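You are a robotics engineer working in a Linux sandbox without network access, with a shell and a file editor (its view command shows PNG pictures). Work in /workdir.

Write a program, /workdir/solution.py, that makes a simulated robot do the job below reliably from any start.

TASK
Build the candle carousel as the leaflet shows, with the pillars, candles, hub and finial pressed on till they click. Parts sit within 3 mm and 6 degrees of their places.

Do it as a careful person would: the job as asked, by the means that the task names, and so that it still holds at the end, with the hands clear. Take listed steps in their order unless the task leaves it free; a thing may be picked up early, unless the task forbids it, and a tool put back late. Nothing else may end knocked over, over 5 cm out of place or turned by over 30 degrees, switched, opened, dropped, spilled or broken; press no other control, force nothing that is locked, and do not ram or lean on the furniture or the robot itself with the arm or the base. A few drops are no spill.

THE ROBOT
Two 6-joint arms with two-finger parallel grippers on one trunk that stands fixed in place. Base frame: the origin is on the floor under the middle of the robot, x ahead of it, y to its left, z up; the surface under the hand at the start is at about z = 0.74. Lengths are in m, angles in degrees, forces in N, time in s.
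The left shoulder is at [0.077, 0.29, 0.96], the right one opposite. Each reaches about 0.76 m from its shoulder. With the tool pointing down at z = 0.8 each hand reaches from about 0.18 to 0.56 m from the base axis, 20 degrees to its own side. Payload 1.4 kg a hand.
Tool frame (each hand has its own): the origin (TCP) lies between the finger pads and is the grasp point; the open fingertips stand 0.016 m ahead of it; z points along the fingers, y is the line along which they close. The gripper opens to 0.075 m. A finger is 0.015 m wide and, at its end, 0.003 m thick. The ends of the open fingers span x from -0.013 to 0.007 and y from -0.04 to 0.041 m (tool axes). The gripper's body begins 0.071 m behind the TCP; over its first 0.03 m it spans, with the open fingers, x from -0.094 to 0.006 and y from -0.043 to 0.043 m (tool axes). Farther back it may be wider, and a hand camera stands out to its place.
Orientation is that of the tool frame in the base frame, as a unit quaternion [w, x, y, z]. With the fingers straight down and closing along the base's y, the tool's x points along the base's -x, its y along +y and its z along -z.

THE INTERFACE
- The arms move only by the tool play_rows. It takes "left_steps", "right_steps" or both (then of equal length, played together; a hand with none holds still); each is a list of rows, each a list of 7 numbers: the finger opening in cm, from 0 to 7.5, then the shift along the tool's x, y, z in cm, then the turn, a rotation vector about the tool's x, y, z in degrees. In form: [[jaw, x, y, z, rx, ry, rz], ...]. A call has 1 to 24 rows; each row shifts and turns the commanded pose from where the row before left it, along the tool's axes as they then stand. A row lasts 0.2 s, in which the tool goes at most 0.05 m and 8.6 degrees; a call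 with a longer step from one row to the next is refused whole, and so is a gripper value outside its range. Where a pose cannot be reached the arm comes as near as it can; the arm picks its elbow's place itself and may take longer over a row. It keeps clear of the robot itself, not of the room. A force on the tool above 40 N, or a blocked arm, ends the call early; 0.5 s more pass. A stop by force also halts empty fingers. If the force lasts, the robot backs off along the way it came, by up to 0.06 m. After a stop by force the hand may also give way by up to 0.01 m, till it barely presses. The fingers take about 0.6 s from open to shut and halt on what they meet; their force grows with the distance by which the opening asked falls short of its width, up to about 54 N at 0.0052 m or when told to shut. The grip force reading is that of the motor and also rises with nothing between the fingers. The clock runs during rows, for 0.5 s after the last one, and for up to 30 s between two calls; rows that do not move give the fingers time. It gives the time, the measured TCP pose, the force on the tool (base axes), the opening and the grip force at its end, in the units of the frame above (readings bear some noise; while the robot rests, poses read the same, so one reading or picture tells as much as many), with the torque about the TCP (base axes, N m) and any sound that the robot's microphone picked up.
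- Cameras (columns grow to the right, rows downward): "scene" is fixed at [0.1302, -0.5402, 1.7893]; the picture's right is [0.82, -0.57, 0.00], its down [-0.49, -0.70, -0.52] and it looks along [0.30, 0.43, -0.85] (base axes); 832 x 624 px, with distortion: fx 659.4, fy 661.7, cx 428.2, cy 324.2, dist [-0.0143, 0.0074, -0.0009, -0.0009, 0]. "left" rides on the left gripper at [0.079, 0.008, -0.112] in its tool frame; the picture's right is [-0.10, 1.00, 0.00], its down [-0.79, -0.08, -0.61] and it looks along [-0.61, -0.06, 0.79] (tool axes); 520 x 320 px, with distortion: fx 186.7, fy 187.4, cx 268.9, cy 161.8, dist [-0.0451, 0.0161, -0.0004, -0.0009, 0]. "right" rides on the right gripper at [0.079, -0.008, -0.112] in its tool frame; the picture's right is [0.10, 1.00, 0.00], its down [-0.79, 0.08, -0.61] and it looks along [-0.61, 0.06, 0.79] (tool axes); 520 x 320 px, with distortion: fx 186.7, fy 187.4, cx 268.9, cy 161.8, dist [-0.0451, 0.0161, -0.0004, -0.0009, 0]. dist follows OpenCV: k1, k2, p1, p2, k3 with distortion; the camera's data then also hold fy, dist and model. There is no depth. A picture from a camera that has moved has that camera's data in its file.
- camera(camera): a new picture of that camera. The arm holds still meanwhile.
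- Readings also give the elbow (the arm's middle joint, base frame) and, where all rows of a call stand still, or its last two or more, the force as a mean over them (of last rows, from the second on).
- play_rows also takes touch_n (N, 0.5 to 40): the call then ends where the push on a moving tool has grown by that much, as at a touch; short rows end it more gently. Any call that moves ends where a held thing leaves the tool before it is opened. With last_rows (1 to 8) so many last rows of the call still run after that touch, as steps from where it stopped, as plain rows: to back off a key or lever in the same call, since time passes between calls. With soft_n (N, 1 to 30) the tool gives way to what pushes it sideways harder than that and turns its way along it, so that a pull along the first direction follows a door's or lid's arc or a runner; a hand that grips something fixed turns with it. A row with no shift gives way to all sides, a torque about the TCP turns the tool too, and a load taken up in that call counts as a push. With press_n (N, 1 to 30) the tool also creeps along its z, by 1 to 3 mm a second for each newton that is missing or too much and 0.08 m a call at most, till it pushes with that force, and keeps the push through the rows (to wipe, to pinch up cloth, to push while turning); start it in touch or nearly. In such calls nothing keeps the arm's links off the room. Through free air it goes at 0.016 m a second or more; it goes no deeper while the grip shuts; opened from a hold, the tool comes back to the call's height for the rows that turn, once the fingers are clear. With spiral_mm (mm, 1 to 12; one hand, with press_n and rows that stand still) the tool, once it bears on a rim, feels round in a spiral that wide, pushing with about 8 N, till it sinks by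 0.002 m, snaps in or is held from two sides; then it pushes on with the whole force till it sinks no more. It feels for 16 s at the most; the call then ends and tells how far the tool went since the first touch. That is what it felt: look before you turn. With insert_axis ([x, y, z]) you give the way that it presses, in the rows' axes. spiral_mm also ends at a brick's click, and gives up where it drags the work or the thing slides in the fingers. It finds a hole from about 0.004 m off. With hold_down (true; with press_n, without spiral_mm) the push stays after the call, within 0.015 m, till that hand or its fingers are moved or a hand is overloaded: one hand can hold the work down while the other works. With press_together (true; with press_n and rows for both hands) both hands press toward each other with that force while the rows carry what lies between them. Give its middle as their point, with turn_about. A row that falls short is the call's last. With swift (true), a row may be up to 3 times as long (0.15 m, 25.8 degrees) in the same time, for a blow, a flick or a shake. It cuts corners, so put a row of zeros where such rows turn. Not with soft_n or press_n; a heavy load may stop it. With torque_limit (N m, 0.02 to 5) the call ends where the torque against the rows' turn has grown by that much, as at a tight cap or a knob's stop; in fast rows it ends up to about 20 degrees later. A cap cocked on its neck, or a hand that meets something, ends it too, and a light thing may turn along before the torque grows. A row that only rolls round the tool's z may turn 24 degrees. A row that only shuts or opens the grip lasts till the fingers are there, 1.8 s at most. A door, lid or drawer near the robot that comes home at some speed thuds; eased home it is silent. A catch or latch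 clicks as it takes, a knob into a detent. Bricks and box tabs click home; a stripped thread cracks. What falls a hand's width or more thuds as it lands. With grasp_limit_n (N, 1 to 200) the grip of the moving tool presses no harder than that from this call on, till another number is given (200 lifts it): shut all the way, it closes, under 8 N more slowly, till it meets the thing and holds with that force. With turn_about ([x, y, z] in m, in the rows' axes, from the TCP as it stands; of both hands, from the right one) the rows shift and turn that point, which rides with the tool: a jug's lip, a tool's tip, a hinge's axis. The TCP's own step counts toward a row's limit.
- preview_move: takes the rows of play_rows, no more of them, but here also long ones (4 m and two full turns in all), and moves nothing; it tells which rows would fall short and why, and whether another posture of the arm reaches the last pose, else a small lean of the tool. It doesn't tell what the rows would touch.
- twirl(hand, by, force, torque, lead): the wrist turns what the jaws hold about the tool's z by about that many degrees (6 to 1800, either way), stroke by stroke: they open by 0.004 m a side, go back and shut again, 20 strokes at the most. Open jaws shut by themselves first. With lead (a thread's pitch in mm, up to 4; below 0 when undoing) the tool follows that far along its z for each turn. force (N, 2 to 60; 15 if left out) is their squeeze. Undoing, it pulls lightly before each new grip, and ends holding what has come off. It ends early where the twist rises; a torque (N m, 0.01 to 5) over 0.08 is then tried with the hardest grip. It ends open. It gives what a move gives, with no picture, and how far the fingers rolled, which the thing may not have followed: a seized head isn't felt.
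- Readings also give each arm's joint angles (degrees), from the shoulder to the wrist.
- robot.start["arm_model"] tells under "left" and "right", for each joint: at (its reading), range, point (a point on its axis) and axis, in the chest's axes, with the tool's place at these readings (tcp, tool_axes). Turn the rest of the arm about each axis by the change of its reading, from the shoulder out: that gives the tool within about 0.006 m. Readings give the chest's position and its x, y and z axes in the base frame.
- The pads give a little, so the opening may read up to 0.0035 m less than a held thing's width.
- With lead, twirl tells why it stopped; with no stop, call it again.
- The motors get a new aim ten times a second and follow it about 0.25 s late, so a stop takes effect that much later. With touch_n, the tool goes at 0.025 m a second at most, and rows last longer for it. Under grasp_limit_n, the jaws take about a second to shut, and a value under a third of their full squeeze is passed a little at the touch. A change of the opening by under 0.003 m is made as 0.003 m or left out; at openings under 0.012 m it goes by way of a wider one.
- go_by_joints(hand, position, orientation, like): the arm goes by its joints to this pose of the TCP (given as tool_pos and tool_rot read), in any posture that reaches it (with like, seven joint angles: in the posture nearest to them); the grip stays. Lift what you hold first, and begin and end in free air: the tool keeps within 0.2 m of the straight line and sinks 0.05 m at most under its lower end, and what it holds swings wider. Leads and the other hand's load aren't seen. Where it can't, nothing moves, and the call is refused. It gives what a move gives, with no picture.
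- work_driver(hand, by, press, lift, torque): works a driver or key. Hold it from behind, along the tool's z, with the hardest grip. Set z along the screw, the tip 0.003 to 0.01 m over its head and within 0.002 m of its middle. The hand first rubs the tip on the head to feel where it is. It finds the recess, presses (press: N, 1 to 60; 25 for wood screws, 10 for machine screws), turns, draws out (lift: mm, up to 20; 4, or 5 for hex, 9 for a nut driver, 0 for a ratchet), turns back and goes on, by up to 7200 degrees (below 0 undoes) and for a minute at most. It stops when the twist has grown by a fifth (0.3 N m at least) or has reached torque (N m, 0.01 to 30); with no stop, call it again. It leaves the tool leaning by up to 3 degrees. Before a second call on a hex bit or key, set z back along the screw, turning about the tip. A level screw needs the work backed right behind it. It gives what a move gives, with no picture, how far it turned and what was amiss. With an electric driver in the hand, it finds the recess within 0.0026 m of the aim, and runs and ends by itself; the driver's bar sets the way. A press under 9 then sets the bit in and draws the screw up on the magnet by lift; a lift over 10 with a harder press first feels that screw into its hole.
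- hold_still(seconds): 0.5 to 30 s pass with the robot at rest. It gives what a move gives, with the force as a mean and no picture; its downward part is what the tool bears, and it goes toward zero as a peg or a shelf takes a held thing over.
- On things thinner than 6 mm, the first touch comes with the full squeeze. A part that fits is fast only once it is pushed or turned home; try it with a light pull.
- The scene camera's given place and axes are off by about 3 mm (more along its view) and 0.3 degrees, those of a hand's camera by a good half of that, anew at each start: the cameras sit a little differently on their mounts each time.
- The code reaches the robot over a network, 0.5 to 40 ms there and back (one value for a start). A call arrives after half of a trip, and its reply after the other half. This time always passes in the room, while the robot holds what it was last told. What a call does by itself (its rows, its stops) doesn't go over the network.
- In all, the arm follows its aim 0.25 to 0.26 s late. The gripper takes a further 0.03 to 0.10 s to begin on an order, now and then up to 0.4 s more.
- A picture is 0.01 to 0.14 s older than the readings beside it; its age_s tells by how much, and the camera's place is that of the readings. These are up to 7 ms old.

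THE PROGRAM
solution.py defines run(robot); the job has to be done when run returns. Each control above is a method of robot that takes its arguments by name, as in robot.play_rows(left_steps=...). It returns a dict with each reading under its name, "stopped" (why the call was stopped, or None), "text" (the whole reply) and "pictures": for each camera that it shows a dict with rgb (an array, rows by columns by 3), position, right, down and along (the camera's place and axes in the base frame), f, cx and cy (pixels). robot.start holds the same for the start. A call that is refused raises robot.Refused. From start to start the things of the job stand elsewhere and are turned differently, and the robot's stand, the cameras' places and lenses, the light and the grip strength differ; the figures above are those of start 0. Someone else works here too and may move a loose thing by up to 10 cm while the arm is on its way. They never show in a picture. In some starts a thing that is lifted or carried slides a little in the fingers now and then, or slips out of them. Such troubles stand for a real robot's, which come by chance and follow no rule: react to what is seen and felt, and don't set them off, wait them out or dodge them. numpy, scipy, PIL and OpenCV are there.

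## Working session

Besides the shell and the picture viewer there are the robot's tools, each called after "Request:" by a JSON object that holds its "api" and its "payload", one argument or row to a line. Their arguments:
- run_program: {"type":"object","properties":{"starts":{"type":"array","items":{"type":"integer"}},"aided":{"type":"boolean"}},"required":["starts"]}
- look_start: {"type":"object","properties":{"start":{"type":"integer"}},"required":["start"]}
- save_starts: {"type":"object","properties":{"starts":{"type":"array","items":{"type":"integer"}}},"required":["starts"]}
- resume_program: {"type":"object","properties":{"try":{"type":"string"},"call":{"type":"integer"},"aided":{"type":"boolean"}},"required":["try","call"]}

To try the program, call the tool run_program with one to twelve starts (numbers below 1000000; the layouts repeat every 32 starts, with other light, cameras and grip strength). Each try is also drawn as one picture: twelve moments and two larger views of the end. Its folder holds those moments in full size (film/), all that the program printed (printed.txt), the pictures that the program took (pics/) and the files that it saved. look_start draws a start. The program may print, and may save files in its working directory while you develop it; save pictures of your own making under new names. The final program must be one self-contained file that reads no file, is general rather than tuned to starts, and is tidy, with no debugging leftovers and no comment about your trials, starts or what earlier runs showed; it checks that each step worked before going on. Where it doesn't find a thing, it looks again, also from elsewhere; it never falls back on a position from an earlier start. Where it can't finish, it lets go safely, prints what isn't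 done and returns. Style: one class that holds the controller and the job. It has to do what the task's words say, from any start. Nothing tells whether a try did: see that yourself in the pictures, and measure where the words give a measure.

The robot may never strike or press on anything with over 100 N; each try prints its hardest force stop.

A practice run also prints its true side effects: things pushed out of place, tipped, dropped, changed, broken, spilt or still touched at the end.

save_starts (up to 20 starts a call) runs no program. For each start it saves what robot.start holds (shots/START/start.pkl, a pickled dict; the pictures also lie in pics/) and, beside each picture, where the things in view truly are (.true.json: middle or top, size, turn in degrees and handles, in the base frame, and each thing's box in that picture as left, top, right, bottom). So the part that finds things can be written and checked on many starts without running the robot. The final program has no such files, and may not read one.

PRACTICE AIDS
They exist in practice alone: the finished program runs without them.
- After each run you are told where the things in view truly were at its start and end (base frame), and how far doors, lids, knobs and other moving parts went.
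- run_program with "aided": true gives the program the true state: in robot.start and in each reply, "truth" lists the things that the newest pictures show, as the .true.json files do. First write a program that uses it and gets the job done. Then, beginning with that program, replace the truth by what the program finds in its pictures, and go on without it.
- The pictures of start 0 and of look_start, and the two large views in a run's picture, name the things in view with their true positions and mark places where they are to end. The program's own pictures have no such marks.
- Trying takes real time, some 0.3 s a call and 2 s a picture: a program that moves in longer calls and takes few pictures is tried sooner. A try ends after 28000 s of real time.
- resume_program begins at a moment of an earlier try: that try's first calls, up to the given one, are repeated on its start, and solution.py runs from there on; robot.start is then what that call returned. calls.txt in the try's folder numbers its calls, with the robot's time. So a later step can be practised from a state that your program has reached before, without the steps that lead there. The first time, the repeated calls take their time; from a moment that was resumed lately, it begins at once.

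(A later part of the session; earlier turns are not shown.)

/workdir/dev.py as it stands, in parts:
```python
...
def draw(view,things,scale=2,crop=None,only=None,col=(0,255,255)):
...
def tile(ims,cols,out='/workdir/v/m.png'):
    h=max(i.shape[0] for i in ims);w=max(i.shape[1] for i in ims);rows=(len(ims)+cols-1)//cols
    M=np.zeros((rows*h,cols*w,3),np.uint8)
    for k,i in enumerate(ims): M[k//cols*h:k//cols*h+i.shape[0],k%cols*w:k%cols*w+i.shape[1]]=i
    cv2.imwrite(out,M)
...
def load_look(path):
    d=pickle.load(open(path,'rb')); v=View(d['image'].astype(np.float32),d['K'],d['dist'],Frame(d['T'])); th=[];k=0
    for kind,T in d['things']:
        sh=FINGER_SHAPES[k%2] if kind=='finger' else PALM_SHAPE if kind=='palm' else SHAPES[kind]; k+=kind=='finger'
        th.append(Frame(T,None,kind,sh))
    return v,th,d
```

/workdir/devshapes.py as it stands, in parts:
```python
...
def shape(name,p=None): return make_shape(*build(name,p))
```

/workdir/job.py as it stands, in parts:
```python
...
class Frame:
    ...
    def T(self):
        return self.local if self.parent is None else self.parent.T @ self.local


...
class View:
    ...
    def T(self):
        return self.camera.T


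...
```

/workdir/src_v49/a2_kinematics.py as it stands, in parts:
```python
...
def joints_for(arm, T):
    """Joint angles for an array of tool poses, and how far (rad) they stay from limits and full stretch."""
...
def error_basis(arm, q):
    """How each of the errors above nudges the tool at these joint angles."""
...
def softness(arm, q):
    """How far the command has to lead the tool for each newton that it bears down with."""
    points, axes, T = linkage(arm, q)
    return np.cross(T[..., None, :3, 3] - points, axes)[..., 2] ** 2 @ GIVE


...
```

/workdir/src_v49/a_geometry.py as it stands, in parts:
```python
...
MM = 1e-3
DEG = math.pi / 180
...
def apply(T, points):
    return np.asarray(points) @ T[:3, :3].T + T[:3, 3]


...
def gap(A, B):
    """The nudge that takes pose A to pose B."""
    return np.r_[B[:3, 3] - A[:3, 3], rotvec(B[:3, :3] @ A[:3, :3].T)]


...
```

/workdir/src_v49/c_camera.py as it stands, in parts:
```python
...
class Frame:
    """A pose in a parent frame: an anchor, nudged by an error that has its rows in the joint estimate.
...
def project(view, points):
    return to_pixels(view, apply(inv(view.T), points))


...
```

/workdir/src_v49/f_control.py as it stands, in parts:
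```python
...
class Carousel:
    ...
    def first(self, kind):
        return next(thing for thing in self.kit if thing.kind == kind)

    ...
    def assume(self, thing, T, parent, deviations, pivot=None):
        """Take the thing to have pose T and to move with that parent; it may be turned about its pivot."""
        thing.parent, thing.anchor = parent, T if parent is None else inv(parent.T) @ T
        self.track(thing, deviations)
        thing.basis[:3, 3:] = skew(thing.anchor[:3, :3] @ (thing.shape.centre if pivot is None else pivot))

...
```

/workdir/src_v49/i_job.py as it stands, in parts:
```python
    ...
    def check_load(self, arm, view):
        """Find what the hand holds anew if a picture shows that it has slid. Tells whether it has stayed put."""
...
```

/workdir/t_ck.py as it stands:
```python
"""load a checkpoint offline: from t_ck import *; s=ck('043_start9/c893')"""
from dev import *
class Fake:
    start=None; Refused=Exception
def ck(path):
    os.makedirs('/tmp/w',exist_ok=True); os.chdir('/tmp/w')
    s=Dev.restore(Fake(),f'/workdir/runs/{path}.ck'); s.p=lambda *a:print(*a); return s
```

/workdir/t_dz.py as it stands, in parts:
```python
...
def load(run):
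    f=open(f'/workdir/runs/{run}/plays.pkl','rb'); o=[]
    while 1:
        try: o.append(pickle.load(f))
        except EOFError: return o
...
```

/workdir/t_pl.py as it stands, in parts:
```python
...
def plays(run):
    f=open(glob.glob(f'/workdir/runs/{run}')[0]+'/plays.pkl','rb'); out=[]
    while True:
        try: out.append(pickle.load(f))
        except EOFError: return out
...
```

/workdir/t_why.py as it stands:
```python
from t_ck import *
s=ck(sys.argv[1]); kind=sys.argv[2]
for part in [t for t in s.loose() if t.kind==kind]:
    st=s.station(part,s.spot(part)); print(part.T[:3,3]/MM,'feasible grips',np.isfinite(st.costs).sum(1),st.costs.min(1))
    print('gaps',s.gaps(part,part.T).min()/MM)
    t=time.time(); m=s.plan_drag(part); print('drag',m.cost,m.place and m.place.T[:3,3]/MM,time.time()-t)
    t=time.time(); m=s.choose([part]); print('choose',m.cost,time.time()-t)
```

View /workdir/v/a.png

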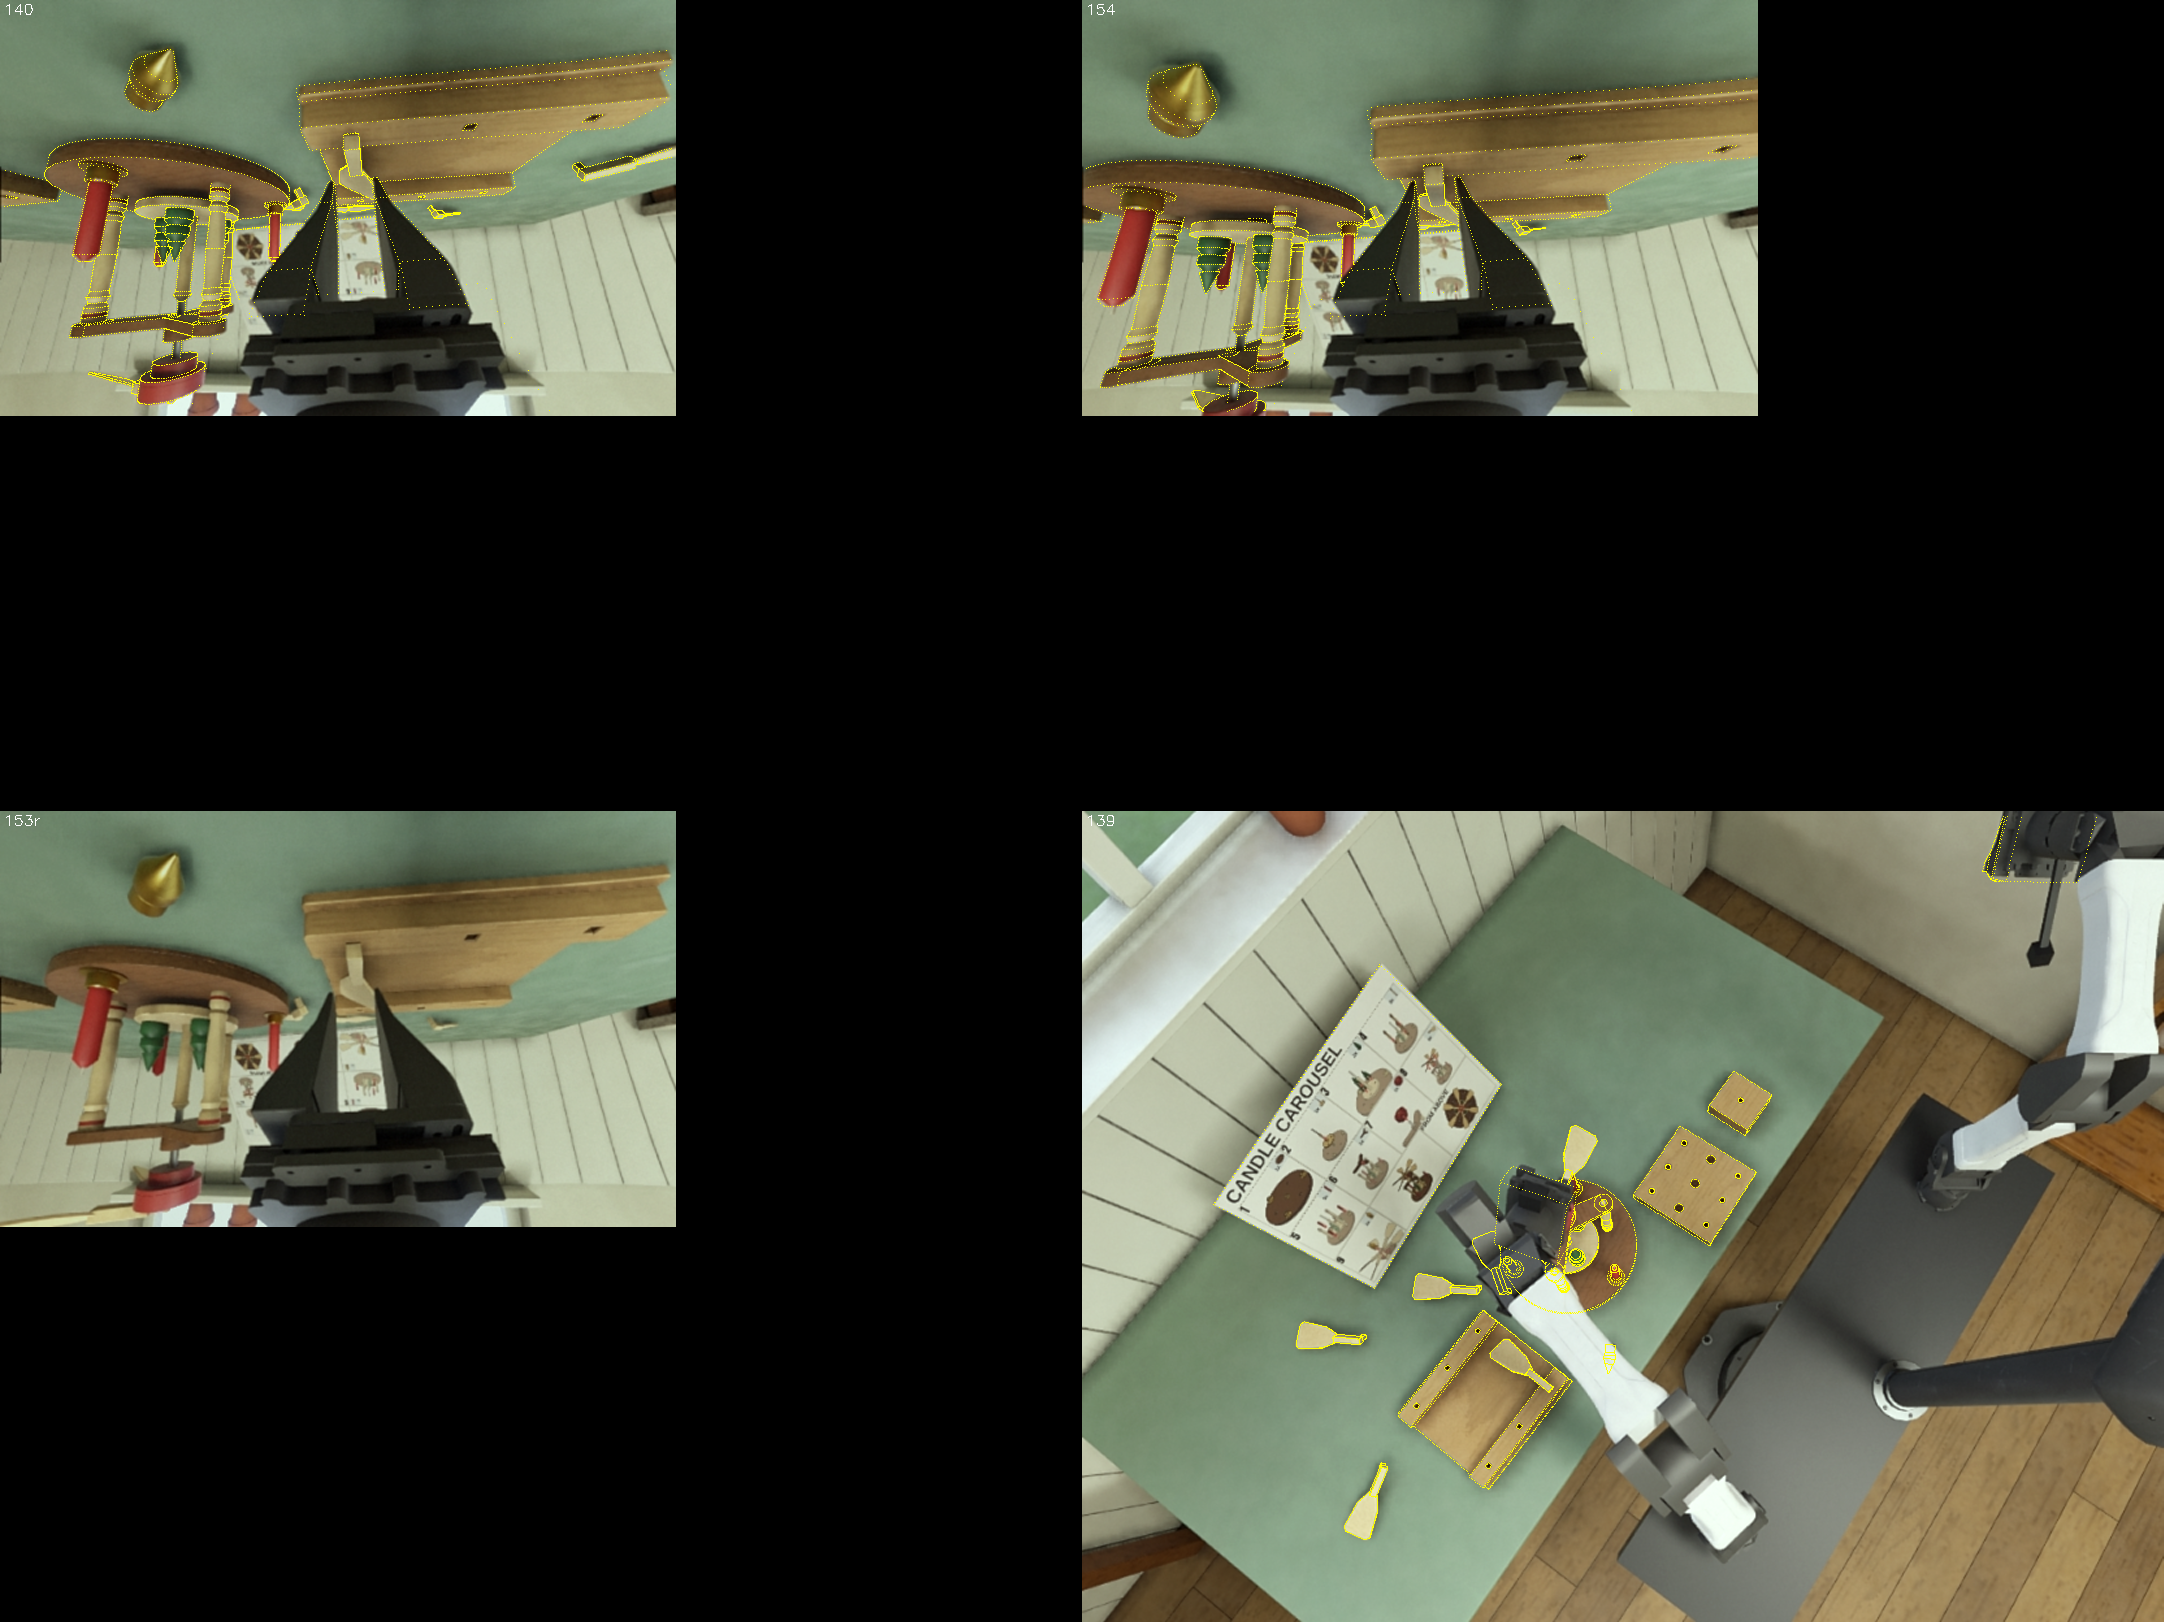

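View /workdir/v/m.png

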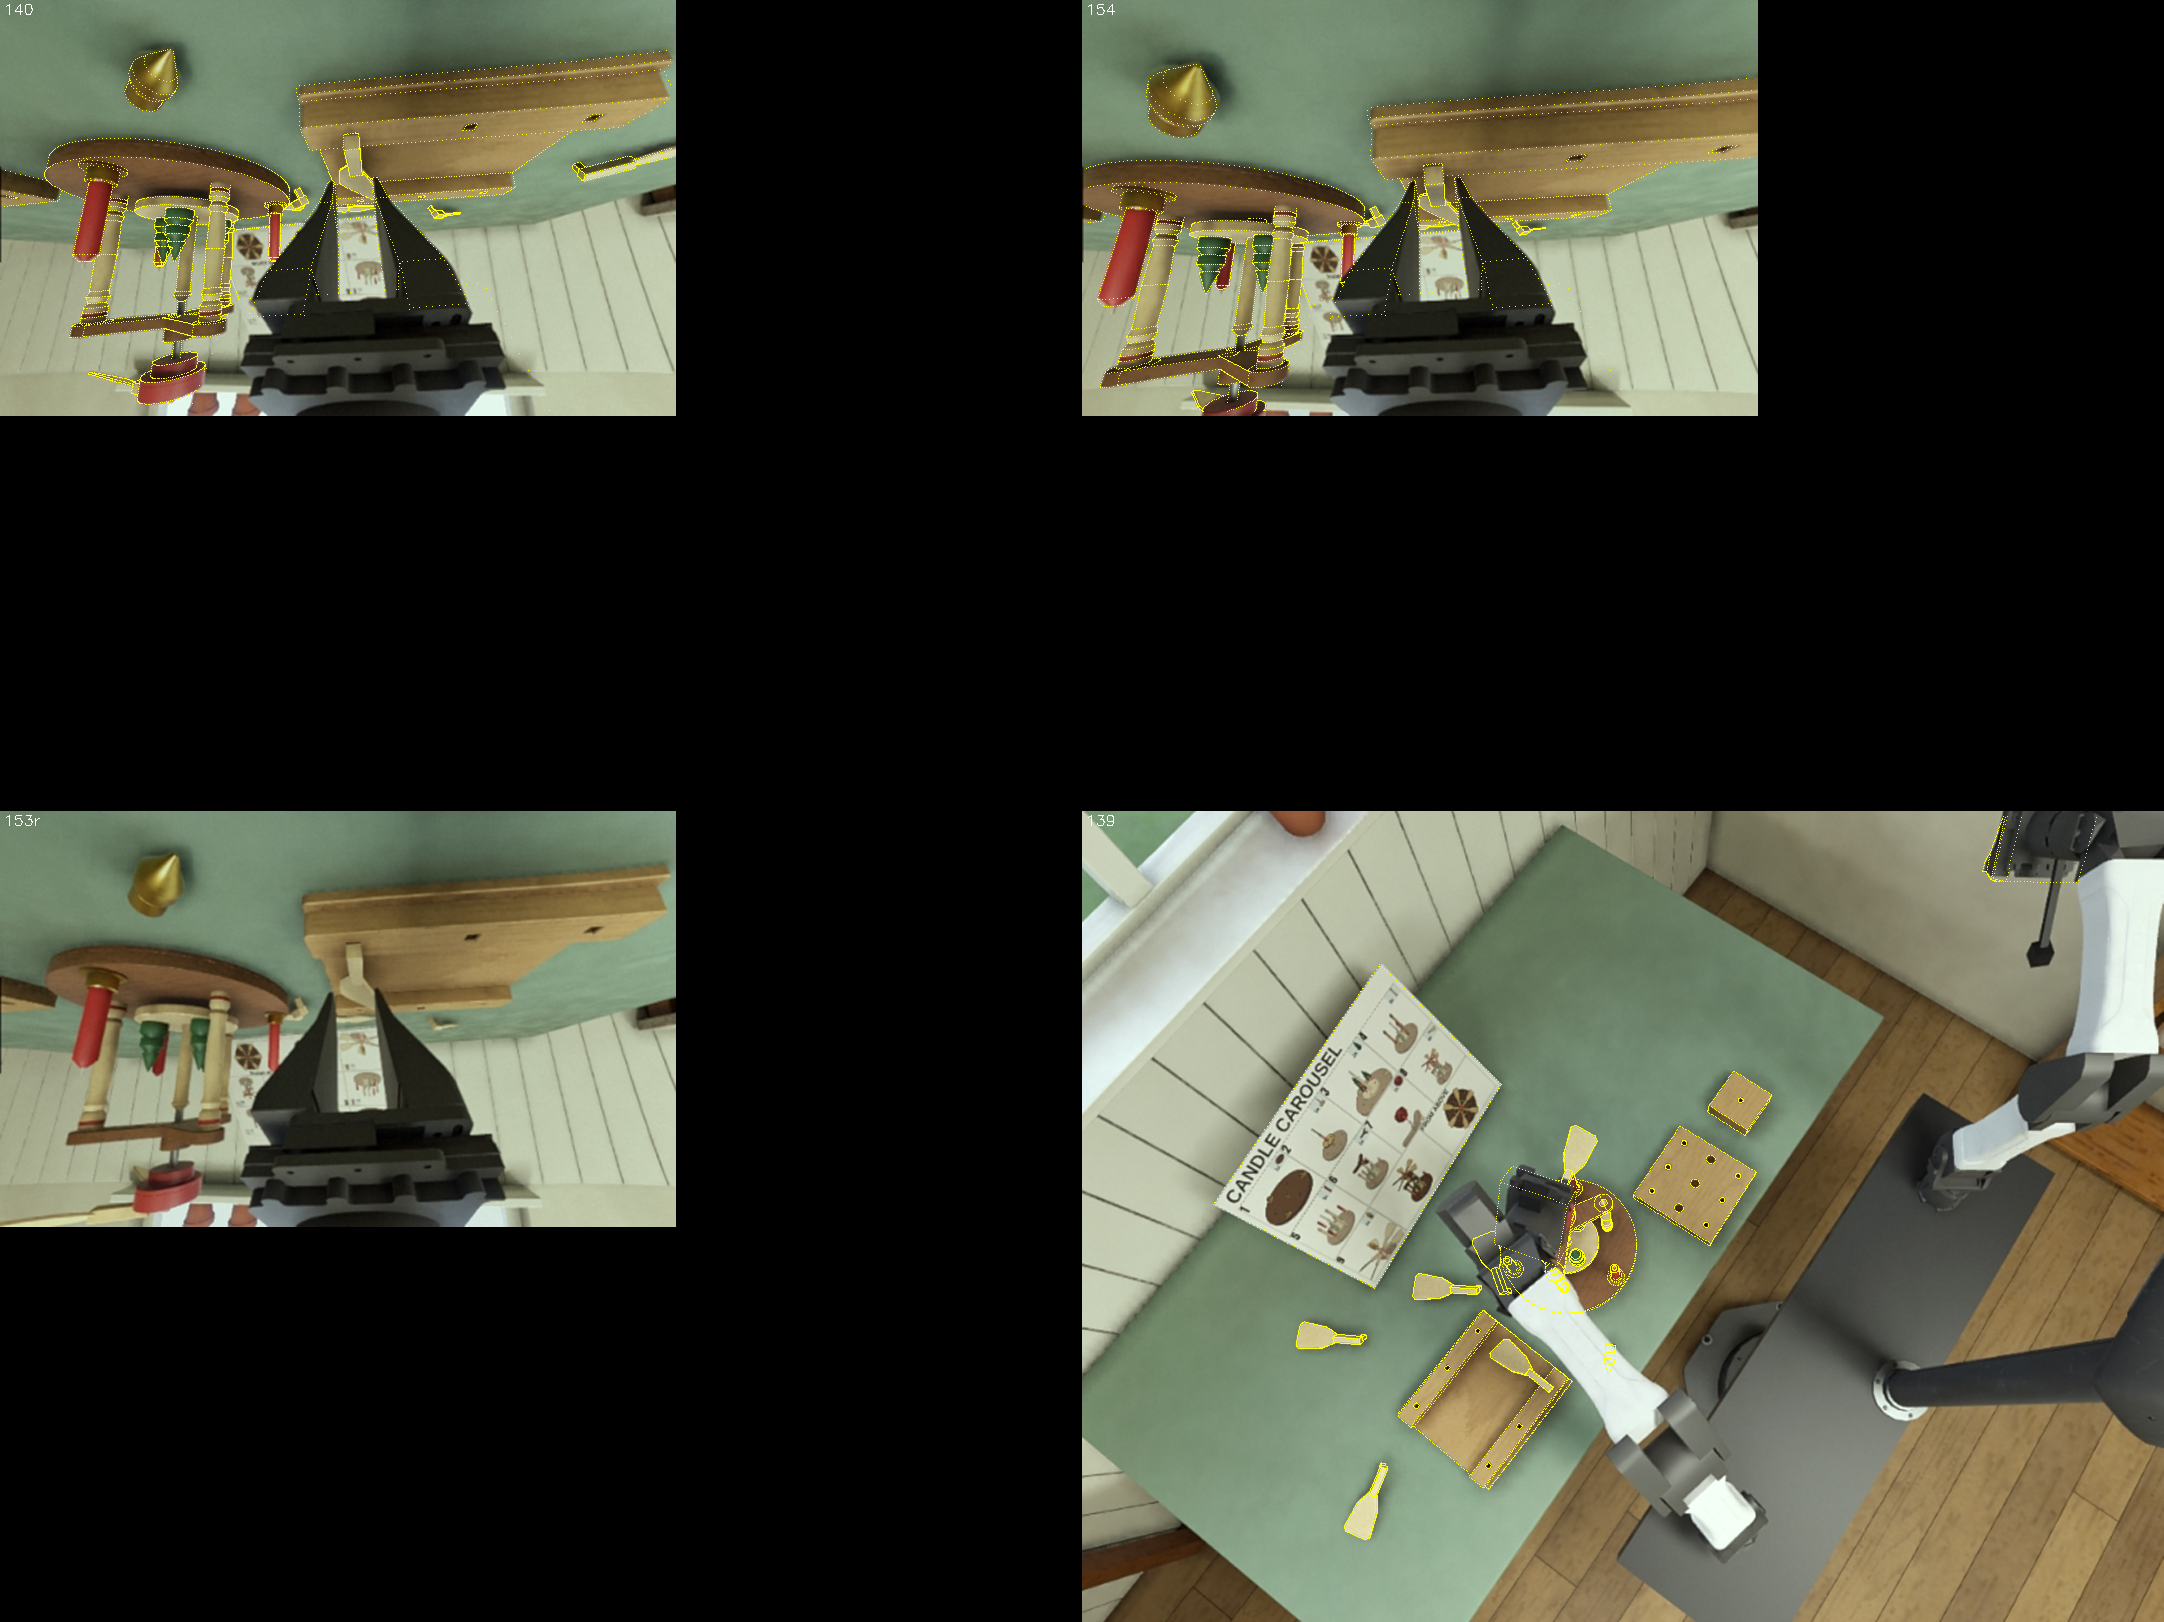

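```bash
cd /workdir; cat > t_pf.py <<'E'
"""t_pf.py RUN.START t0 t1: plays"""
from dev import *
import glob
r=sys.argv[1].split('.'); f=open(glob.glob(f'/workdir/runs/{int(r[0]):03d}_start{r[1]}')[0]+'/plays.pkl','rb')
from types import SimpleNamespace as NS
while 1:
    try: n,foot,cmd,anc,T,F,M,t,o=pickle.load(f)
    except EOFError: break
    if float(sys.argv[2])<=t<=float(sys.argv[3]):
        a=NS(name=n,foot=foot); q,sl=joints_for(a,anc)
        print('%.0f'%t,n[0],T[:3,3]/MM,'lag',gap(anc,cmd)[:3]/MM,gap(anc,cmd)[3:]/DEG,'F',np.array(F),'q',q/DEG,'soft %.1f'%(softness(a,q)/MM))
E
python3 t_pf.py 49.25 742 752; echo;  python3 t_pf.py 49.25 800 806; echo; python3 t_pf.py 49.25 860 867; echo;python3 t_pf.py 49.25 924 930; echo; python3 t_pf.py 49.25 1090 1095; grep "HELD UP" runs/049_start25/log.txt | cut -c150-500; cat src/a2_kinematics.py
```

```text
746 l [382.  372.9 802.7] lag [-1.9 -0.6 -1.8] [-0.2  0.1 -0.2] F [-2.3 -2.7  3.5] q [-19.5   8.6 155.3 -30.1  74.5 -14.4] soft 4.4
750 l [409.7 372.6 774.5] lag [-0.1 -0.8 -0.7] [-0.1  0.5  0.4] F [ 0.6  1.8 -1.4] q [-17.9  21.2 150.7 -39.   75.2 -13.3] soft 4.6
751 l [410.3 371.3 773.6] lag [-0.9 -0.7 -0.4] [-0.1  0.7  0.5] F [0.5 0.5 1.6] q [-17.3  21.4 150.8 -39.4  75.5 -12.9] soft 4.6
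752 l [410.5 371.  773.3] lag [-1.1 -0.4 -0.1] [-0.3  0.5  0.3] F [-1.3  1.1  1.3] q [-17.1  21.4 150.6 -39.1  76.  -12.7] soft 4.6

805 l [385.6 297.3 809. ] lag [-2.2  1.1 -2.4] [0.1 0.5 0.4] F [-0.4 -0.4  1.4] q [ -1.4   5.8 148.3 -12.9  87.2  -1.7] soft 3.7

862 l [385.2 296.  810.7] lag [-2.4  1.8 -3.6] [ 0.3  0.2 -0.1] F [-0.4 -0.1  1.4] q [ -1.2   5.4 148.  -11.9  87.5  -0.8] soft 3.7
865 l [404.3 295.7 778.8] lag [ 3.4  0.6 -3.2] [0.4 0.  0.1] F [-8.6  0.1  8.2] q [ -1.1  16.4 145.4 -20.3  87.5  -0.8] soft 3.6

925 l [384.2 296.9 805.4] lag [-1.2  0.7  1.4] [ 0.3  0.2 -0. ] F [ 2.4  0.2 -1.9] q [ -1.3   6.5 148.6 -13.5  87.4  -1.1] soft 3.6
928 l [403.3 296.4 778.8] lag [ 4.5 -0.3 -3.2] [-0.  -0.2  0.1] F [-7.1  0.   6.2] q [ -1.   16.2 145.3 -19.6  87.8  -1.2] soft 3.6
929 l [403.8 296.6 778.3] lag [ 8.5 -0.6 -5.5] [-0.2 -0.8 -0.1] F [-12.9  -0.3  14.7] q [ -0.8  16.5 144.7 -18.8  88.2  -0.9] soft 3.5

1092 l [389.7 446.5 806.3] lag [-1.   1.2 -0.8] [-0.1  0.2 -0.2] F [ 2.9  3.  -0.4] q [-30.9  15.  136.2  -5.5  70.3 -26.1] soft 3.7
1094 l [408.8 445.4 778.5] lag [ 5.3  0.3 -4. ] [ 0.4 -0.1 -0.7] F [-11.3  -4.   10. ] q [-28.8  23.  133.3 -10.5  71.6 -23.9] soft 3.7
he held thing left the tool; the commanded pose is now the measured one [ 458.1 -424.4  887.6] [0.3, -1.2, -0.3]
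 is now the measured one stops so far: 1, the hardest at 40 N | stopped in row 5 (left hand): the force on the tool passed its limit at 40 N (the readings are from after the stop); the commanded pose is now the measured one [403.  297.1 779.1] [-0.2, -0.6, 0.8]
 is now the measured one stops so far: 2, the hardest at 40 N | stopped in row 6 (left hand): the force on the tool passed its limit at 40 N (the readings are from after the stop); the commanded pose is now the measured one [402.4 296.2 779.3] [-0.8, -1.4, 0.1]
 is now the measured one stops so far: 3, the hardest at 40 N | stopped in row 5 (left hand): the force on the tool passed its limit at 40 N (the readings are from after the stop); the commanded pose is now the measured one [401.1 297.  779.2] [-0.1, -0.2, 1.0]
 40 N | stopped in row 5 (left hand): the held thing left the tool; the commanded pose is now the measured one [554.1 222.3 909.8] [1.6, -0.3, -1.8]
from a_geometry import *
# ---------------------------------------------------------------- arm kinematics

SIDE = {"left": -1, "right": 1}
SHOULDER = np.array([0.0201, 0, 0.0409])                    # from the first joint
UPPER_ARM, FOREARM, WRIST_LINK = 0.264, np.array([0.245, 0, 0.06]), 0.0741
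WRIST_TO_TCP = np.array([0.0441, 0, 0.1663])                # tool axes
FLANGE_TO_TOOL = np.array([[0, 0, 1], [0, 1, 0], [-1, 0, 0.0]])
JOINT_RANGE = np.array([(-110, 110), (-30, 118), (2, 175), (-88, 88), (2, 178), (-118, 118)]) * DEG


def linkage(arm, q):
    """Points and axes of the six joints, and the tool's pose, for an array of joint angles."""
    side, q = SIDE[arm.name], np.moveaxis(q, -1, 0)
    turret = about(Z, side * q[0])
    upper = turret @ about(Y, q[1])
    fore = upper @ about(Y, q[2] - math.pi / 2)
    link = fore @ about(Y, q[3])
    wrist = link @ about(Z, -side * (q[4] - math.pi / 2))
    tool = wrist @ about(X, side * q[5]) @ FLANGE_TO_TOOL
    shoulder = arm.foot + turret @ SHOULDER
    elbow = shoulder + UPPER_ARM * upper[..., 2]
    knuckle = elbow + fore @ FOREARM
    centre = knuckle + WRIST_LINK * link[..., 0]
    points = np.stack([arm.foot + 0 * centre, shoulder, elbow, knuckle, centre, centre], -2)
    axes = np.stack([side * turret[..., 2], *[turret[..., 1]] * 3, -side * link[..., 2], side * wrist[..., 0]], -2)
    return points, axes, pose(centre + tool @ WRIST_TO_TCP, tool)


def joints_for(arm, T):
    """Joint angles for an array of tool poses, and how far (rad) they stay from limits and full stretch."""
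    side = SIDE[arm.name]
    centre = T[..., :3, 3] - T[..., :3, :3] @ WRIST_TO_TCP - arm.foot
    heading = np.arctan2(centre[..., 1], centre[..., 0])
    M = about(Z, -heading) @ T[..., :3, :3] @ FLANGE_TO_TOOL.T
    pitch, swivel = np.arctan2(-M[..., 2, 0], M[..., 0, 0]), np.arcsin(np.clip(M[..., 1, 0], -1, 1))
    roll = np.arctan2(-M[..., 1, 2], M[..., 1, 1])
    out = np.hypot(centre[..., 0], centre[..., 1]) - SHOULDER[0] - WRIST_LINK * np.cos(pitch)
    up = centre[..., 2] - SHOULDER[2] + WRIST_LINK * np.sin(pitch)
    length, kink = np.linalg.norm(FOREARM), math.atan2(FOREARM[2], FOREARM[0])
    cosine = (out ** 2 + up ** 2 - UPPER_ARM ** 2 - length ** 2) / (2 * UPPER_ARM * length)
    bend = np.arccos(np.clip(cosine, -1, 1))
    q2 = np.arctan2(out, up) - np.arctan2(length * np.sin(bend), UPPER_ARM + length * np.cos(bend))
    q3 = bend + kink
    q = np.stack([side * heading, q2, q3, pitch - q2 - q3 + math.pi / 2, math.pi / 2 - side * swivel, side * roll], -1)
    room = np.minimum(q - JOINT_RANGE[:, 0], JOINT_RANGE[:, 1] - q).min(-1)
    return q, np.minimum(room, np.where(cosine < 1, 0.5 * (bend - 12 * DEG), -cosine))


# The readings miss joint offsets, sag under the arm's weight, offsets of tool and foot, and a passing slack.
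LINK_MASSES = ((2, 0.65), (3, 0.6), (4, 0.35), (5, 0.7))     # the joint at which each lies, kg
SAG = np.array([0, 0, 0.5, 1.0]) * DEG                      # per N m, joints 2 to 5
SLACK = np.r_[[0.7 * MM] * 3, [0.25 * DEG] * 3]
ARM_SPREAD = np.r_[np.array([1, 1, 1, 2.5, 2.5, 2.5]) * DEG, np.array([0.15, 0.2, 1, 1.5]) * DEG,
                   [1.5 * MM] * 3, [0.5 * DEG] * 3, [5 * MM] * 3, [0.4 * DEG] * 3, SLACK]


def error_basis(arm, q):
    """How each of the errors above nudges the tool at these joint angles."""
    points, axes, T = linkage(arm, q)
    tcp, R = T[..., :3, 3], T[..., :3, :3]
    jacobian = np.concatenate([np.cross(axes, tcp[..., None, :] - points), axes], -1).swapaxes(-1, -2)
    centres = np.concatenate([points[..., :5, :], (tcp - R @ [0.044, 0, 0.1])[..., None, :]], -2)
    torque = sum((np.cross(centres[..., at, None, :] - points, -9.81 * mass * Z) * axes).sum(-1) * (np.arange(6) < at)
                 for at, mass in LINK_MASSES)
    tool, foot, same = (np.tile(np.eye(6), q.shape[:-1] + (1, 1)) for _ in range(3))
    tool[..., :3, :3] = tool[..., 3:, 3:] = R
    foot[..., :3, 3:] = -skew(tcp - arm.foot)
    return np.concatenate([jacobian, (jacobian * torque[..., None, :])[..., 1:5], tool, foot, same], -1)


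def reading_for(arm, T):
    """What the arm reads when its tool truly has the poses T."""
    reading = T
    for _ in range(2):
        reading = nudged(T, -error_basis(arm, joints_for(arm, reading)[0]) @ arm.hand.error)
    return reading


GIVE = np.array([0.75, 0.75, 0.75, 6.3, 6.3, 6.3]) * DEG     # of the soft joints, per N m


def straining(arm, tool, point, force):
    """The commands under which the soft arm, its tool truly at this pose, bears straight down at a point."""
    points, axes, _ = linkage(arm, joints_for(arm, tool)[0])
    torques = np.multiply.outer(force, np.cross(point - points, axes)[:, 2])
    return linkage(arm, joints_for(arm, reading_for(arm, tool))[0] + torques * GIVE)[2]


def softness(arm, q):
    """How far the command has to lead the tool for each newton that it bears down with."""
    points, axes, T = linkage(arm, q)
    return np.cross(T[..., None, :3, 3] - points, axes)[..., 2] ** 2 @ GIVE


def tool_pose(reply, name):
    return pose(reply[name + "_tool_pos"], Rotation.from_quat(np.roll(reply[name + "_tool_rot"], -1)).as_matrix())
```

```bash
cd /workdir; grep -n -E "SLID|slipped" runs/04[1-9]_start*/log.txt | sed 's/  */ /g; s/runs\///; s/\/log.txt//' | cut -c1-130 | head -90
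```

```text
041_start1:103:[132] SLID? 0.67 0.73 [ -5.7 -0. -17.2] [ -1.3 -37.9 -2.5]
041_start1:107:[136] SLID? 0.66 0.79 [-1.9 -0.2 -4.2] [ -1.2 -17.8 -2.5]
041_start1:333:[497] SLID? 0.54 0.67 [ 4.1 0.3 -9. ] [-0.2 9.8 0.6]
041_start1:337:[500] SLID? 0.57 0.54 [-1.4 -0.3 8.5] [ 0.2 -9.3 -0.5]
041_start2:53:[82] SLID? 0.59 0.79 [ 5.1 0.1 -6.9] [-0. 5.8 1. ]
041_start2:123:[204] SLID? 0.59 0.49 [-16.5 0.2 12.8] [ 0.5 -35.3 -1.8]
041_start2:349:[596] SLID? 0.65 0.60 [ 7. -0. -1.8] [-17.9 36.9 -9.3]
041_start2:375:[632] SLID? 0.48 0.39 [ 0.1 0.5 -2.6] [ 0.8 -1.4 -0.3]
041_start4:359:[578] SLID? 0.92 0.54 [-6.8 -0. 11.8] [-2.6 -1. -4.1]
041_start4:362:[583] SLID? 0.46 0.19 [ 10.8 -0. -18.9] [-1.3 12.4 2. ]
041_start4:366:[586] SLID? 0.49 0.45 [-0.3 0.2 0.9] [-1.2 0.1 -0.5]
041_start4:370:[593] SLID? 0.45 0.20 [ 15.8 -0.2 -16.1] [-0.9 10.5 -0.1]
041_start4:376:[621] SLID? 0.52 0.22 [ 17. -0.2 -15.9] [-0.4 11.7 1.1]
041_start4:380:[633] SLID? 0.64 0.25 [ 22.5 -0. -16. ] [-0.3 17.1 -0.4]
041_start4:384:[646] SLID? 0.63 0.26 [11.8 -0.4 0.7] [-1.8 7.6 -3.5]
041_start4:388:[658] SLID? 0.63 0.57 [ 2.2 -0.2 -4.7] [-3.7 0.5 -1.7]
041_start4:392:[674] SLID? 0.67 0.33 [ 14.7 0. -23.2] [ 1. 8.9 -3.7]
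041_start4:396:[696] SLID? 0.66 0.14 [ 10.9 -0.1 -10.6] [-1. 4.8 3. ]
041_start4:403:[727] SLID? 0.65 0.25 [ 17.5 0. -19.6] [ 0.2 10.5 -0.1]
041_start4:527:[987] SLID? 0.71 0.60 [-1.8 0.2 -5.2] [ 0.3 -2.6 0. ]
041_start4:679:[1213] SLID? 0.56 0.55 [-0.6 -0.1 1.3] [-0.5 -0.4 0.4]
041_start5:167:[199] SLID? 0.60 0.99 [ 1.6 -0. -14.4] [ -0.9 -17. -2.4]
043_start11:131:[155] SLID? 39 0.59/38 0.54/35
043_start11:716:[1029] SLID? 1 0.01/0 0.03/1
043_start12:133:[149] SLID? 37 0.53/38 0.66/35
043_start12:141:[152] SLID? 39 0.59/38 0.59/37
043_start12:192:[286] SLID? 42 0.54/39 0.67/35
043_start12:235:[343] SLID? 26 0.46/28 0.34/23
043_start12:666:[1606] SLID? 44 0.57/46 0.56/39
043_start12:896:[2283] SLID? 45 0.50/45 0.41/26
043_start12:901:[2286] SLID? 44 0.46/41 0.46/38
043_start13:62:[87] SLID? 11 0.64/11 1.03/26
043_start13:64:[87] SLID [ 10.9 -0.3 -12.5] [-0.3 15.1 -2.5]
043_start13:149:[203] SLID? 35 0.69/37 0.88/24
043_start13:152:[210] SLID? 36 0.67/34 0.60/26
043_start13:156:[213] SLID? 38 0.71/39 0.78/28
043_start14:74:[122] SLID? 31 0.60/32 0.70/19
043_start14:78:[125] SLID? 33 0.60/34 0.78/32
043_start14:101:[164] SLID? 41 0.65/41 0.67/44
043_start14:140:[233] SLID? 35 0.67/36 0.86/35
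043_start15:216:[280] SLID? 30 0.72/32 0.98/23
043_start16:157:[197] SLID? 38 0.46/37 0.56/31
043_start16:245:[475] SLID? 39 0.48/40 0.32/28
043_start16:492:[916] SLID? 137 0.84/258 0.88/272 0.32/117 0.29/98 0.00/0 0.36/104
043_start16:494:[916] SLID [0. 0.1 0.5] [ 5.8 -0.2 4.7]
043_start16:496:[916] TROUBLE the yoke slipped out
043_start16:597:[1070] SLID? 12 0.44/16 0.00/0
043_start16:745:[1320] SLID? 27 0.34/46 0.76/57
043_start16:747:[1320] SLID [10. 0.5 3.7] [ 0.6 9.6 -0.6]
043_start7:406:[601] SLID? 81 0.69/80 0.63/47
043_start7:440:[660] SLID? 52 0.63/52 0.58/47
043_start7:559:[877] SLID? 20 0.46/18 0.66/28
043_start7:596:[935] SLID? 20 0.46/20 0.38/13
043_start9:146:[156] SLID? 41 0.68/47 0.55/34
043_start9:185:[286] SLID? 38 0.55/38 0.56/39
043_start9:191:[289] SLID? 43 0.59/43 0.66/38
047_start21:85:[135] SLID? 1 0.00/0 0.00/0
047_start21:88:[146] SLID? 0 0.00/0 0.00/0
047_start21:111:[153] SLID? 0 0.00/0 0.00/0
047_start21:114:[161] SLID? 0 0.00/0 0.00/0
047_start21:127:[164] SLID? 0 0.00/0 0.00/0
049_start10:91:[165] SLID? 34 0.71/35 0.88/37
049_start10:229:[400] SLID? 9 0.39/9 0.56/14
049_start17:408:[696] SLID? 85 0.69/82 0.69/84
049_start18:162:[228] SLID? 27 0.59/28 1.02/29
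049_start18:169:[232] SLID? 26 0.59/28 0.82/21
049_start18:669:[1132] SLID? 21 0.54/23 0.00/0
049_start18:674:[1135] SLID? 20 0.53/24 0.00/0
049_start19:433:[668] SLID? 19 0.15/16 0.53/40
049_start19:436:[673] SLID? 18 0.24/23 0.51/59
049_start19:440:[675] SLID? 15 0.20/19 0.57/62
049_start19:442:[675] SLID [-2.2 1.6 -0.8] [-2.9 0.6 3.5]
049_start19:449:[690] SLID? 60 0.63/73 0.47/47
049_start20:404:[645] SLID? 29 0.19/28 0.52/108
049_start20:408:[647] SLID? 33 0.23/36 0.32/70
049_start22:166:[220] SLID? 36 0.63/33 0.81/27
049_start22:396:[592] SLID? 69 0.63/71 0.54/57
049_start22:656:[956] SLID? 8 0.49/8 0.35/6
049_start23:105:[148] SLID? 12 0.28/12 0.38/14
049_start23:254:[386] SLID? 36 0.71/37 0.84/41
049_start23:386:[628] SLID? 24 0.69/25 0.76/32
049_start23:390:[630] SLID? 28 0.71/27 0.77/30
049_start23:412:[672] SLID? 26 0.60/25 0.83/33
049_start23:416:[675] SLID? 24 0.56/24 0.66/28
049_start25:70:[87] TROUBLE the turntable slipped out
049_start25:152:[187] SLID? 1 0.00/0 0.23/6
049_start25:173:[219] SLID? 36 0.62/39 0.58/34
049_start25:207:[284] SLID? 37 0.56/38 0.54/26
049_start25:674:[1003] TROUBLE the vane slipped out
049_start8:157:[218] SLID? 38 0.67/35 0.76/19
```

```bash
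cd /workdir; cat > t_tq.py <<'E'
from dev import *
import glob
from types import SimpleNamespace as NS
rows=[]
for p in sorted(glob.glob('/workdir/runs/049_start*/plays.pkl')):
    f=open(p,'rb'); last=None
    while 1:
        try: n,foot,cmd,anc,T,F,M,t,o=pickle.load(f)
        except EOFError: break
        a=NS(name=n,foot=foot); q,sl=joints_for(a,anc)
        tau=np.r_[F,M]@error_basis(a,q)[:,:6]
        rows.append((*tau,*F,o,T[2,3],np.linalg.norm((T[:3,3]-foot)[:2]),int(p.split('start')[1].split('/')[0]),t))
R=np.array(rows); np.set_printoptions(precision=2)
free=R[(R[:,9]==0)&(R[:,10]>1.02)]
print(len(free)); print(np.percentile(np.abs(free[:,:9]),[50,90,99,100],axis=0))
low=R[(R[:,9]==0)&(R[:,10]<0.79)]
print(len(low)); print(np.percentile(np.abs(low[:,:9]),[50,90,97,99,100],axis=0))
for r in low[(np.abs(low[:,6:9])>[14,14,7]).any(1)]: print(r)
E
python3 t_tq.py; python3 t_why.py 049_start19/c722 vane 2>&1 | tail -20
```

```text
205
[[0.24 0.68 1.32 0.85 0.11 0.06 1.5  1.7  3.5 ]
 [0.55 1.26 2.53 1.73 0.25 0.14 3.36 3.7  6.9 ]
 [0.79 1.6  2.78 1.96 0.37 0.21 4.8  4.7  7.4 ]
 [1.25 1.65 2.9  2.02 0.79 0.28 7.1  5.3  7.8 ]]
605
[[ 0.21  0.35  0.67  0.4   0.09  0.05  1.9   0.8   1.1 ]
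 [ 0.73  1.05  2.16  1.54  0.3   0.22  7.8   2.8   2.8 ]
 [ 1.01  1.6   2.99  2.35  0.5   0.33 11.9   4.38  4.19]
 [ 1.31  2.03  3.32  2.69  0.67  0.43 13.69  5.88  6.7 ]
 [ 2.64  2.58  4.2   3.27  0.97  0.58 16.6   9.7  14.7 ]]
[  -0.65    1.14    2.75    1.97    0.44    0.43  -16.6     1.9     2.6     0.      0.76    0.7    19.   1031.  ]
[  -1.11    2.58    4.2     3.15    0.54   -0.41  -14.8     3.8     0.2     0.      0.76    0.6    19.   1054.7 ]
[ -0.66  -1.19  -2.91  -2.26   0.17  -0.08  14.7    1.6   -2.4    0.     0.76   0.67  20.   561.  ]
[  0.12   1.75   3.51   3.17  -0.16   0.05 -16.4    1.5    2.5    0.     0.75   0.64  24.   547.2 ]
[  0.48  -2.2   -0.15  -0.37   0.04  -0.01  -5.2   -0.2   10.     0.     0.78   0.35  24.   723.4 ]
[  0.15   1.01   3.1    2.35  -0.     0.03 -16.5   -2.3    2.8    0.     0.77   0.68  25.   657.3 ]
[ -0.06  -1.13   1.66   0.91   0.09  -0.05  -8.6    0.1    8.2    0.     0.78   0.34  25.   865.  ]
[  0.01  -2.47   1.9    1.14   0.1   -0.01 -12.9   -0.3   14.7    0.     0.78   0.34  25.   929.  ]
[  0.73   1.52   2.92   2.67  -0.7   -0.24 -14.5   -3.9    2.     0.     0.76   0.65  25.   937.9 ]
[  -0.3    -1.58    2.33    1.49   -0.17    0.12  -11.3    -4.     10.      0.      0.78    0.38   25.   1094.4 ]
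[  -0.46   -1.12    2.01    1.25    0.01    0.02   -9.5    -2.7     7.6     0.      0.78    0.38   25.   1130.6 ]
[770.  242.4 751.1] feasible grips [4 0] [2.5 inf]
gaps 2.7851042845766782
Traceback (most recent call last):
  File "/workdir/t_why.py", line 6, in <module>
    t=time.time(); m=s.plan_drag(part); print('drag',m.cost,m.place and m.place.T[:3,3]/MM,time.time()-t)
                     ^^^^^^^^^^^
AttributeError: 'Dev' object has no attribute 'plan_drag'
```

```bash
cd /workdir; cat > t_slide.py <<'E'
"""t_slide.py RUN.START look kind : rerun the slide search on a look"""
from t_ck import *
import glob
def stub(run,n,kind):
    r=run.split('.'); d=glob.glob(f'/workdir/runs/{int(r[0]):03d}_start{r[1]}')[0]
    s=ck('049_start20/c448'); v,th,dd=load_look(f'{d}/looks/{n:03d}.pkl'); v.cache['n']=n
    s.robot_parts=[t for t in th if t.kind in('finger','palm')]; s.things=[t for t in th if t not in s.robot_parts]
    k=int(np.argmin([np.linalg.norm(H[:3,3]-v.T[:3,3]) for H in dd['hands']])); arm=s.arms[k]
    arm.hand=Frame(dd['hands'][k]); old=min((t for t in s.things if t.kind==kind),key=lambda t:np.linalg.norm(apply(t.T,t.shape.centre)-arm.hand.T[:3,3]))
    part=s.first(kind); part.seat=None; s.things.remove(old); s.things.append(part); s.assume(part,old.T,arm.hand,IN_HAND,apply(inv(old.T),arm.hand.T[:3,3])); arm.load=part
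    s.check_built=lambda v:None; s.snap=lambda v:None; s.table=np.array([(.25,-.6),(.98,.75)])
    return s,v,arm,part
if __name__=='__main__':
    ims=[]
    for a in sys.argv[1:]:
        run,n,kind=a.split(':'); s,v,arm,part=stub(run,int(n),kind); print(a); s.p=lambda *a:a[0]!='LOOK' and print(*a); t=time.time(); s.check_load(arm,v); print('   %.1fs'%(time.time()-t))
        ims.append(draw(v,s.things+s.robot_parts,2.5,(*project(v,arm.hand.T[:3,3]),130),only=[part]))
    tile(ims,4)
E
for k in 041_start1:103 041_start1:333 041_start5:167 043_start13:62 043_start16:745 049_start19:433 049_start19:436 049_start23:105 049_start10:229 049_start25:152 049_start22:656 049_start18:669 041_start2:53; do f=runs/${k%%:*}/log.txt; head -${k##*:} $f | grep -E "LOOK|MOVE" | awk '/MOVE/{m=$3} /LOOK/{l=$3} END{print "'$k'",l,m}'; done; export OMP_NUM_THREADS=1; python3 t_slide.py 49.20:117:hub 49.20:119:hub
```

```text
041_start1:103 24 tree
041_start1:333 94 candle
041_start5:167 45 tree
043_start13:62 14 finial
043_start16:745 215 vane
049_start19:433 121 vane
049_start19:436 122 vane
049_start23:105 22 vane
049_start10:229 70 tree
049_start25:152 33 vane
049_start22:656 168 vane
049_start18:669 207 finial
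041_start2:53 14 finial
49.20:117:hubTraceback (most recent call last):
  File "/workdir/t_slide.py", line 16, in <module>
    run,n,kind=a.split(':'); s,v,arm,part=stub(run,int(n),kind); print(a); s.p=lambda *a:a[0]!='LOOK' and print(*a); t=time.time(); s.check_load(arm,v); print('   %.1fs'%(time.time()-t))
                                                                                                                                    ~~~~~~~~~~~~^^^^^^^
  File "/workdir/job.py", line 2050, in check_load
    self.check_built(self.align(view))
                     ~~~~~~~~~~^^^^^^
  File "/workdir/dev.py", line 109, in align
    super().align(v); f=v.cache['found']
    ~~~~~~~~~~~~~^^^
  File "/workdir/job.py", line 1494, in align
    self.loosen(thing, spread(0.1, 0.05, 0.03))
    ~~~~~~~~~~~^^^^^^^^^^^^^^^^^^^^^^^^^^^^^^^^
  File "/workdir/job.py", line 1306, in loosen
    self.covariance[frame.rows, frame.rows] += deviations ** 2
ValueError: operands could not be broadcast together with shapes (0,) (6,) (0,) 
```

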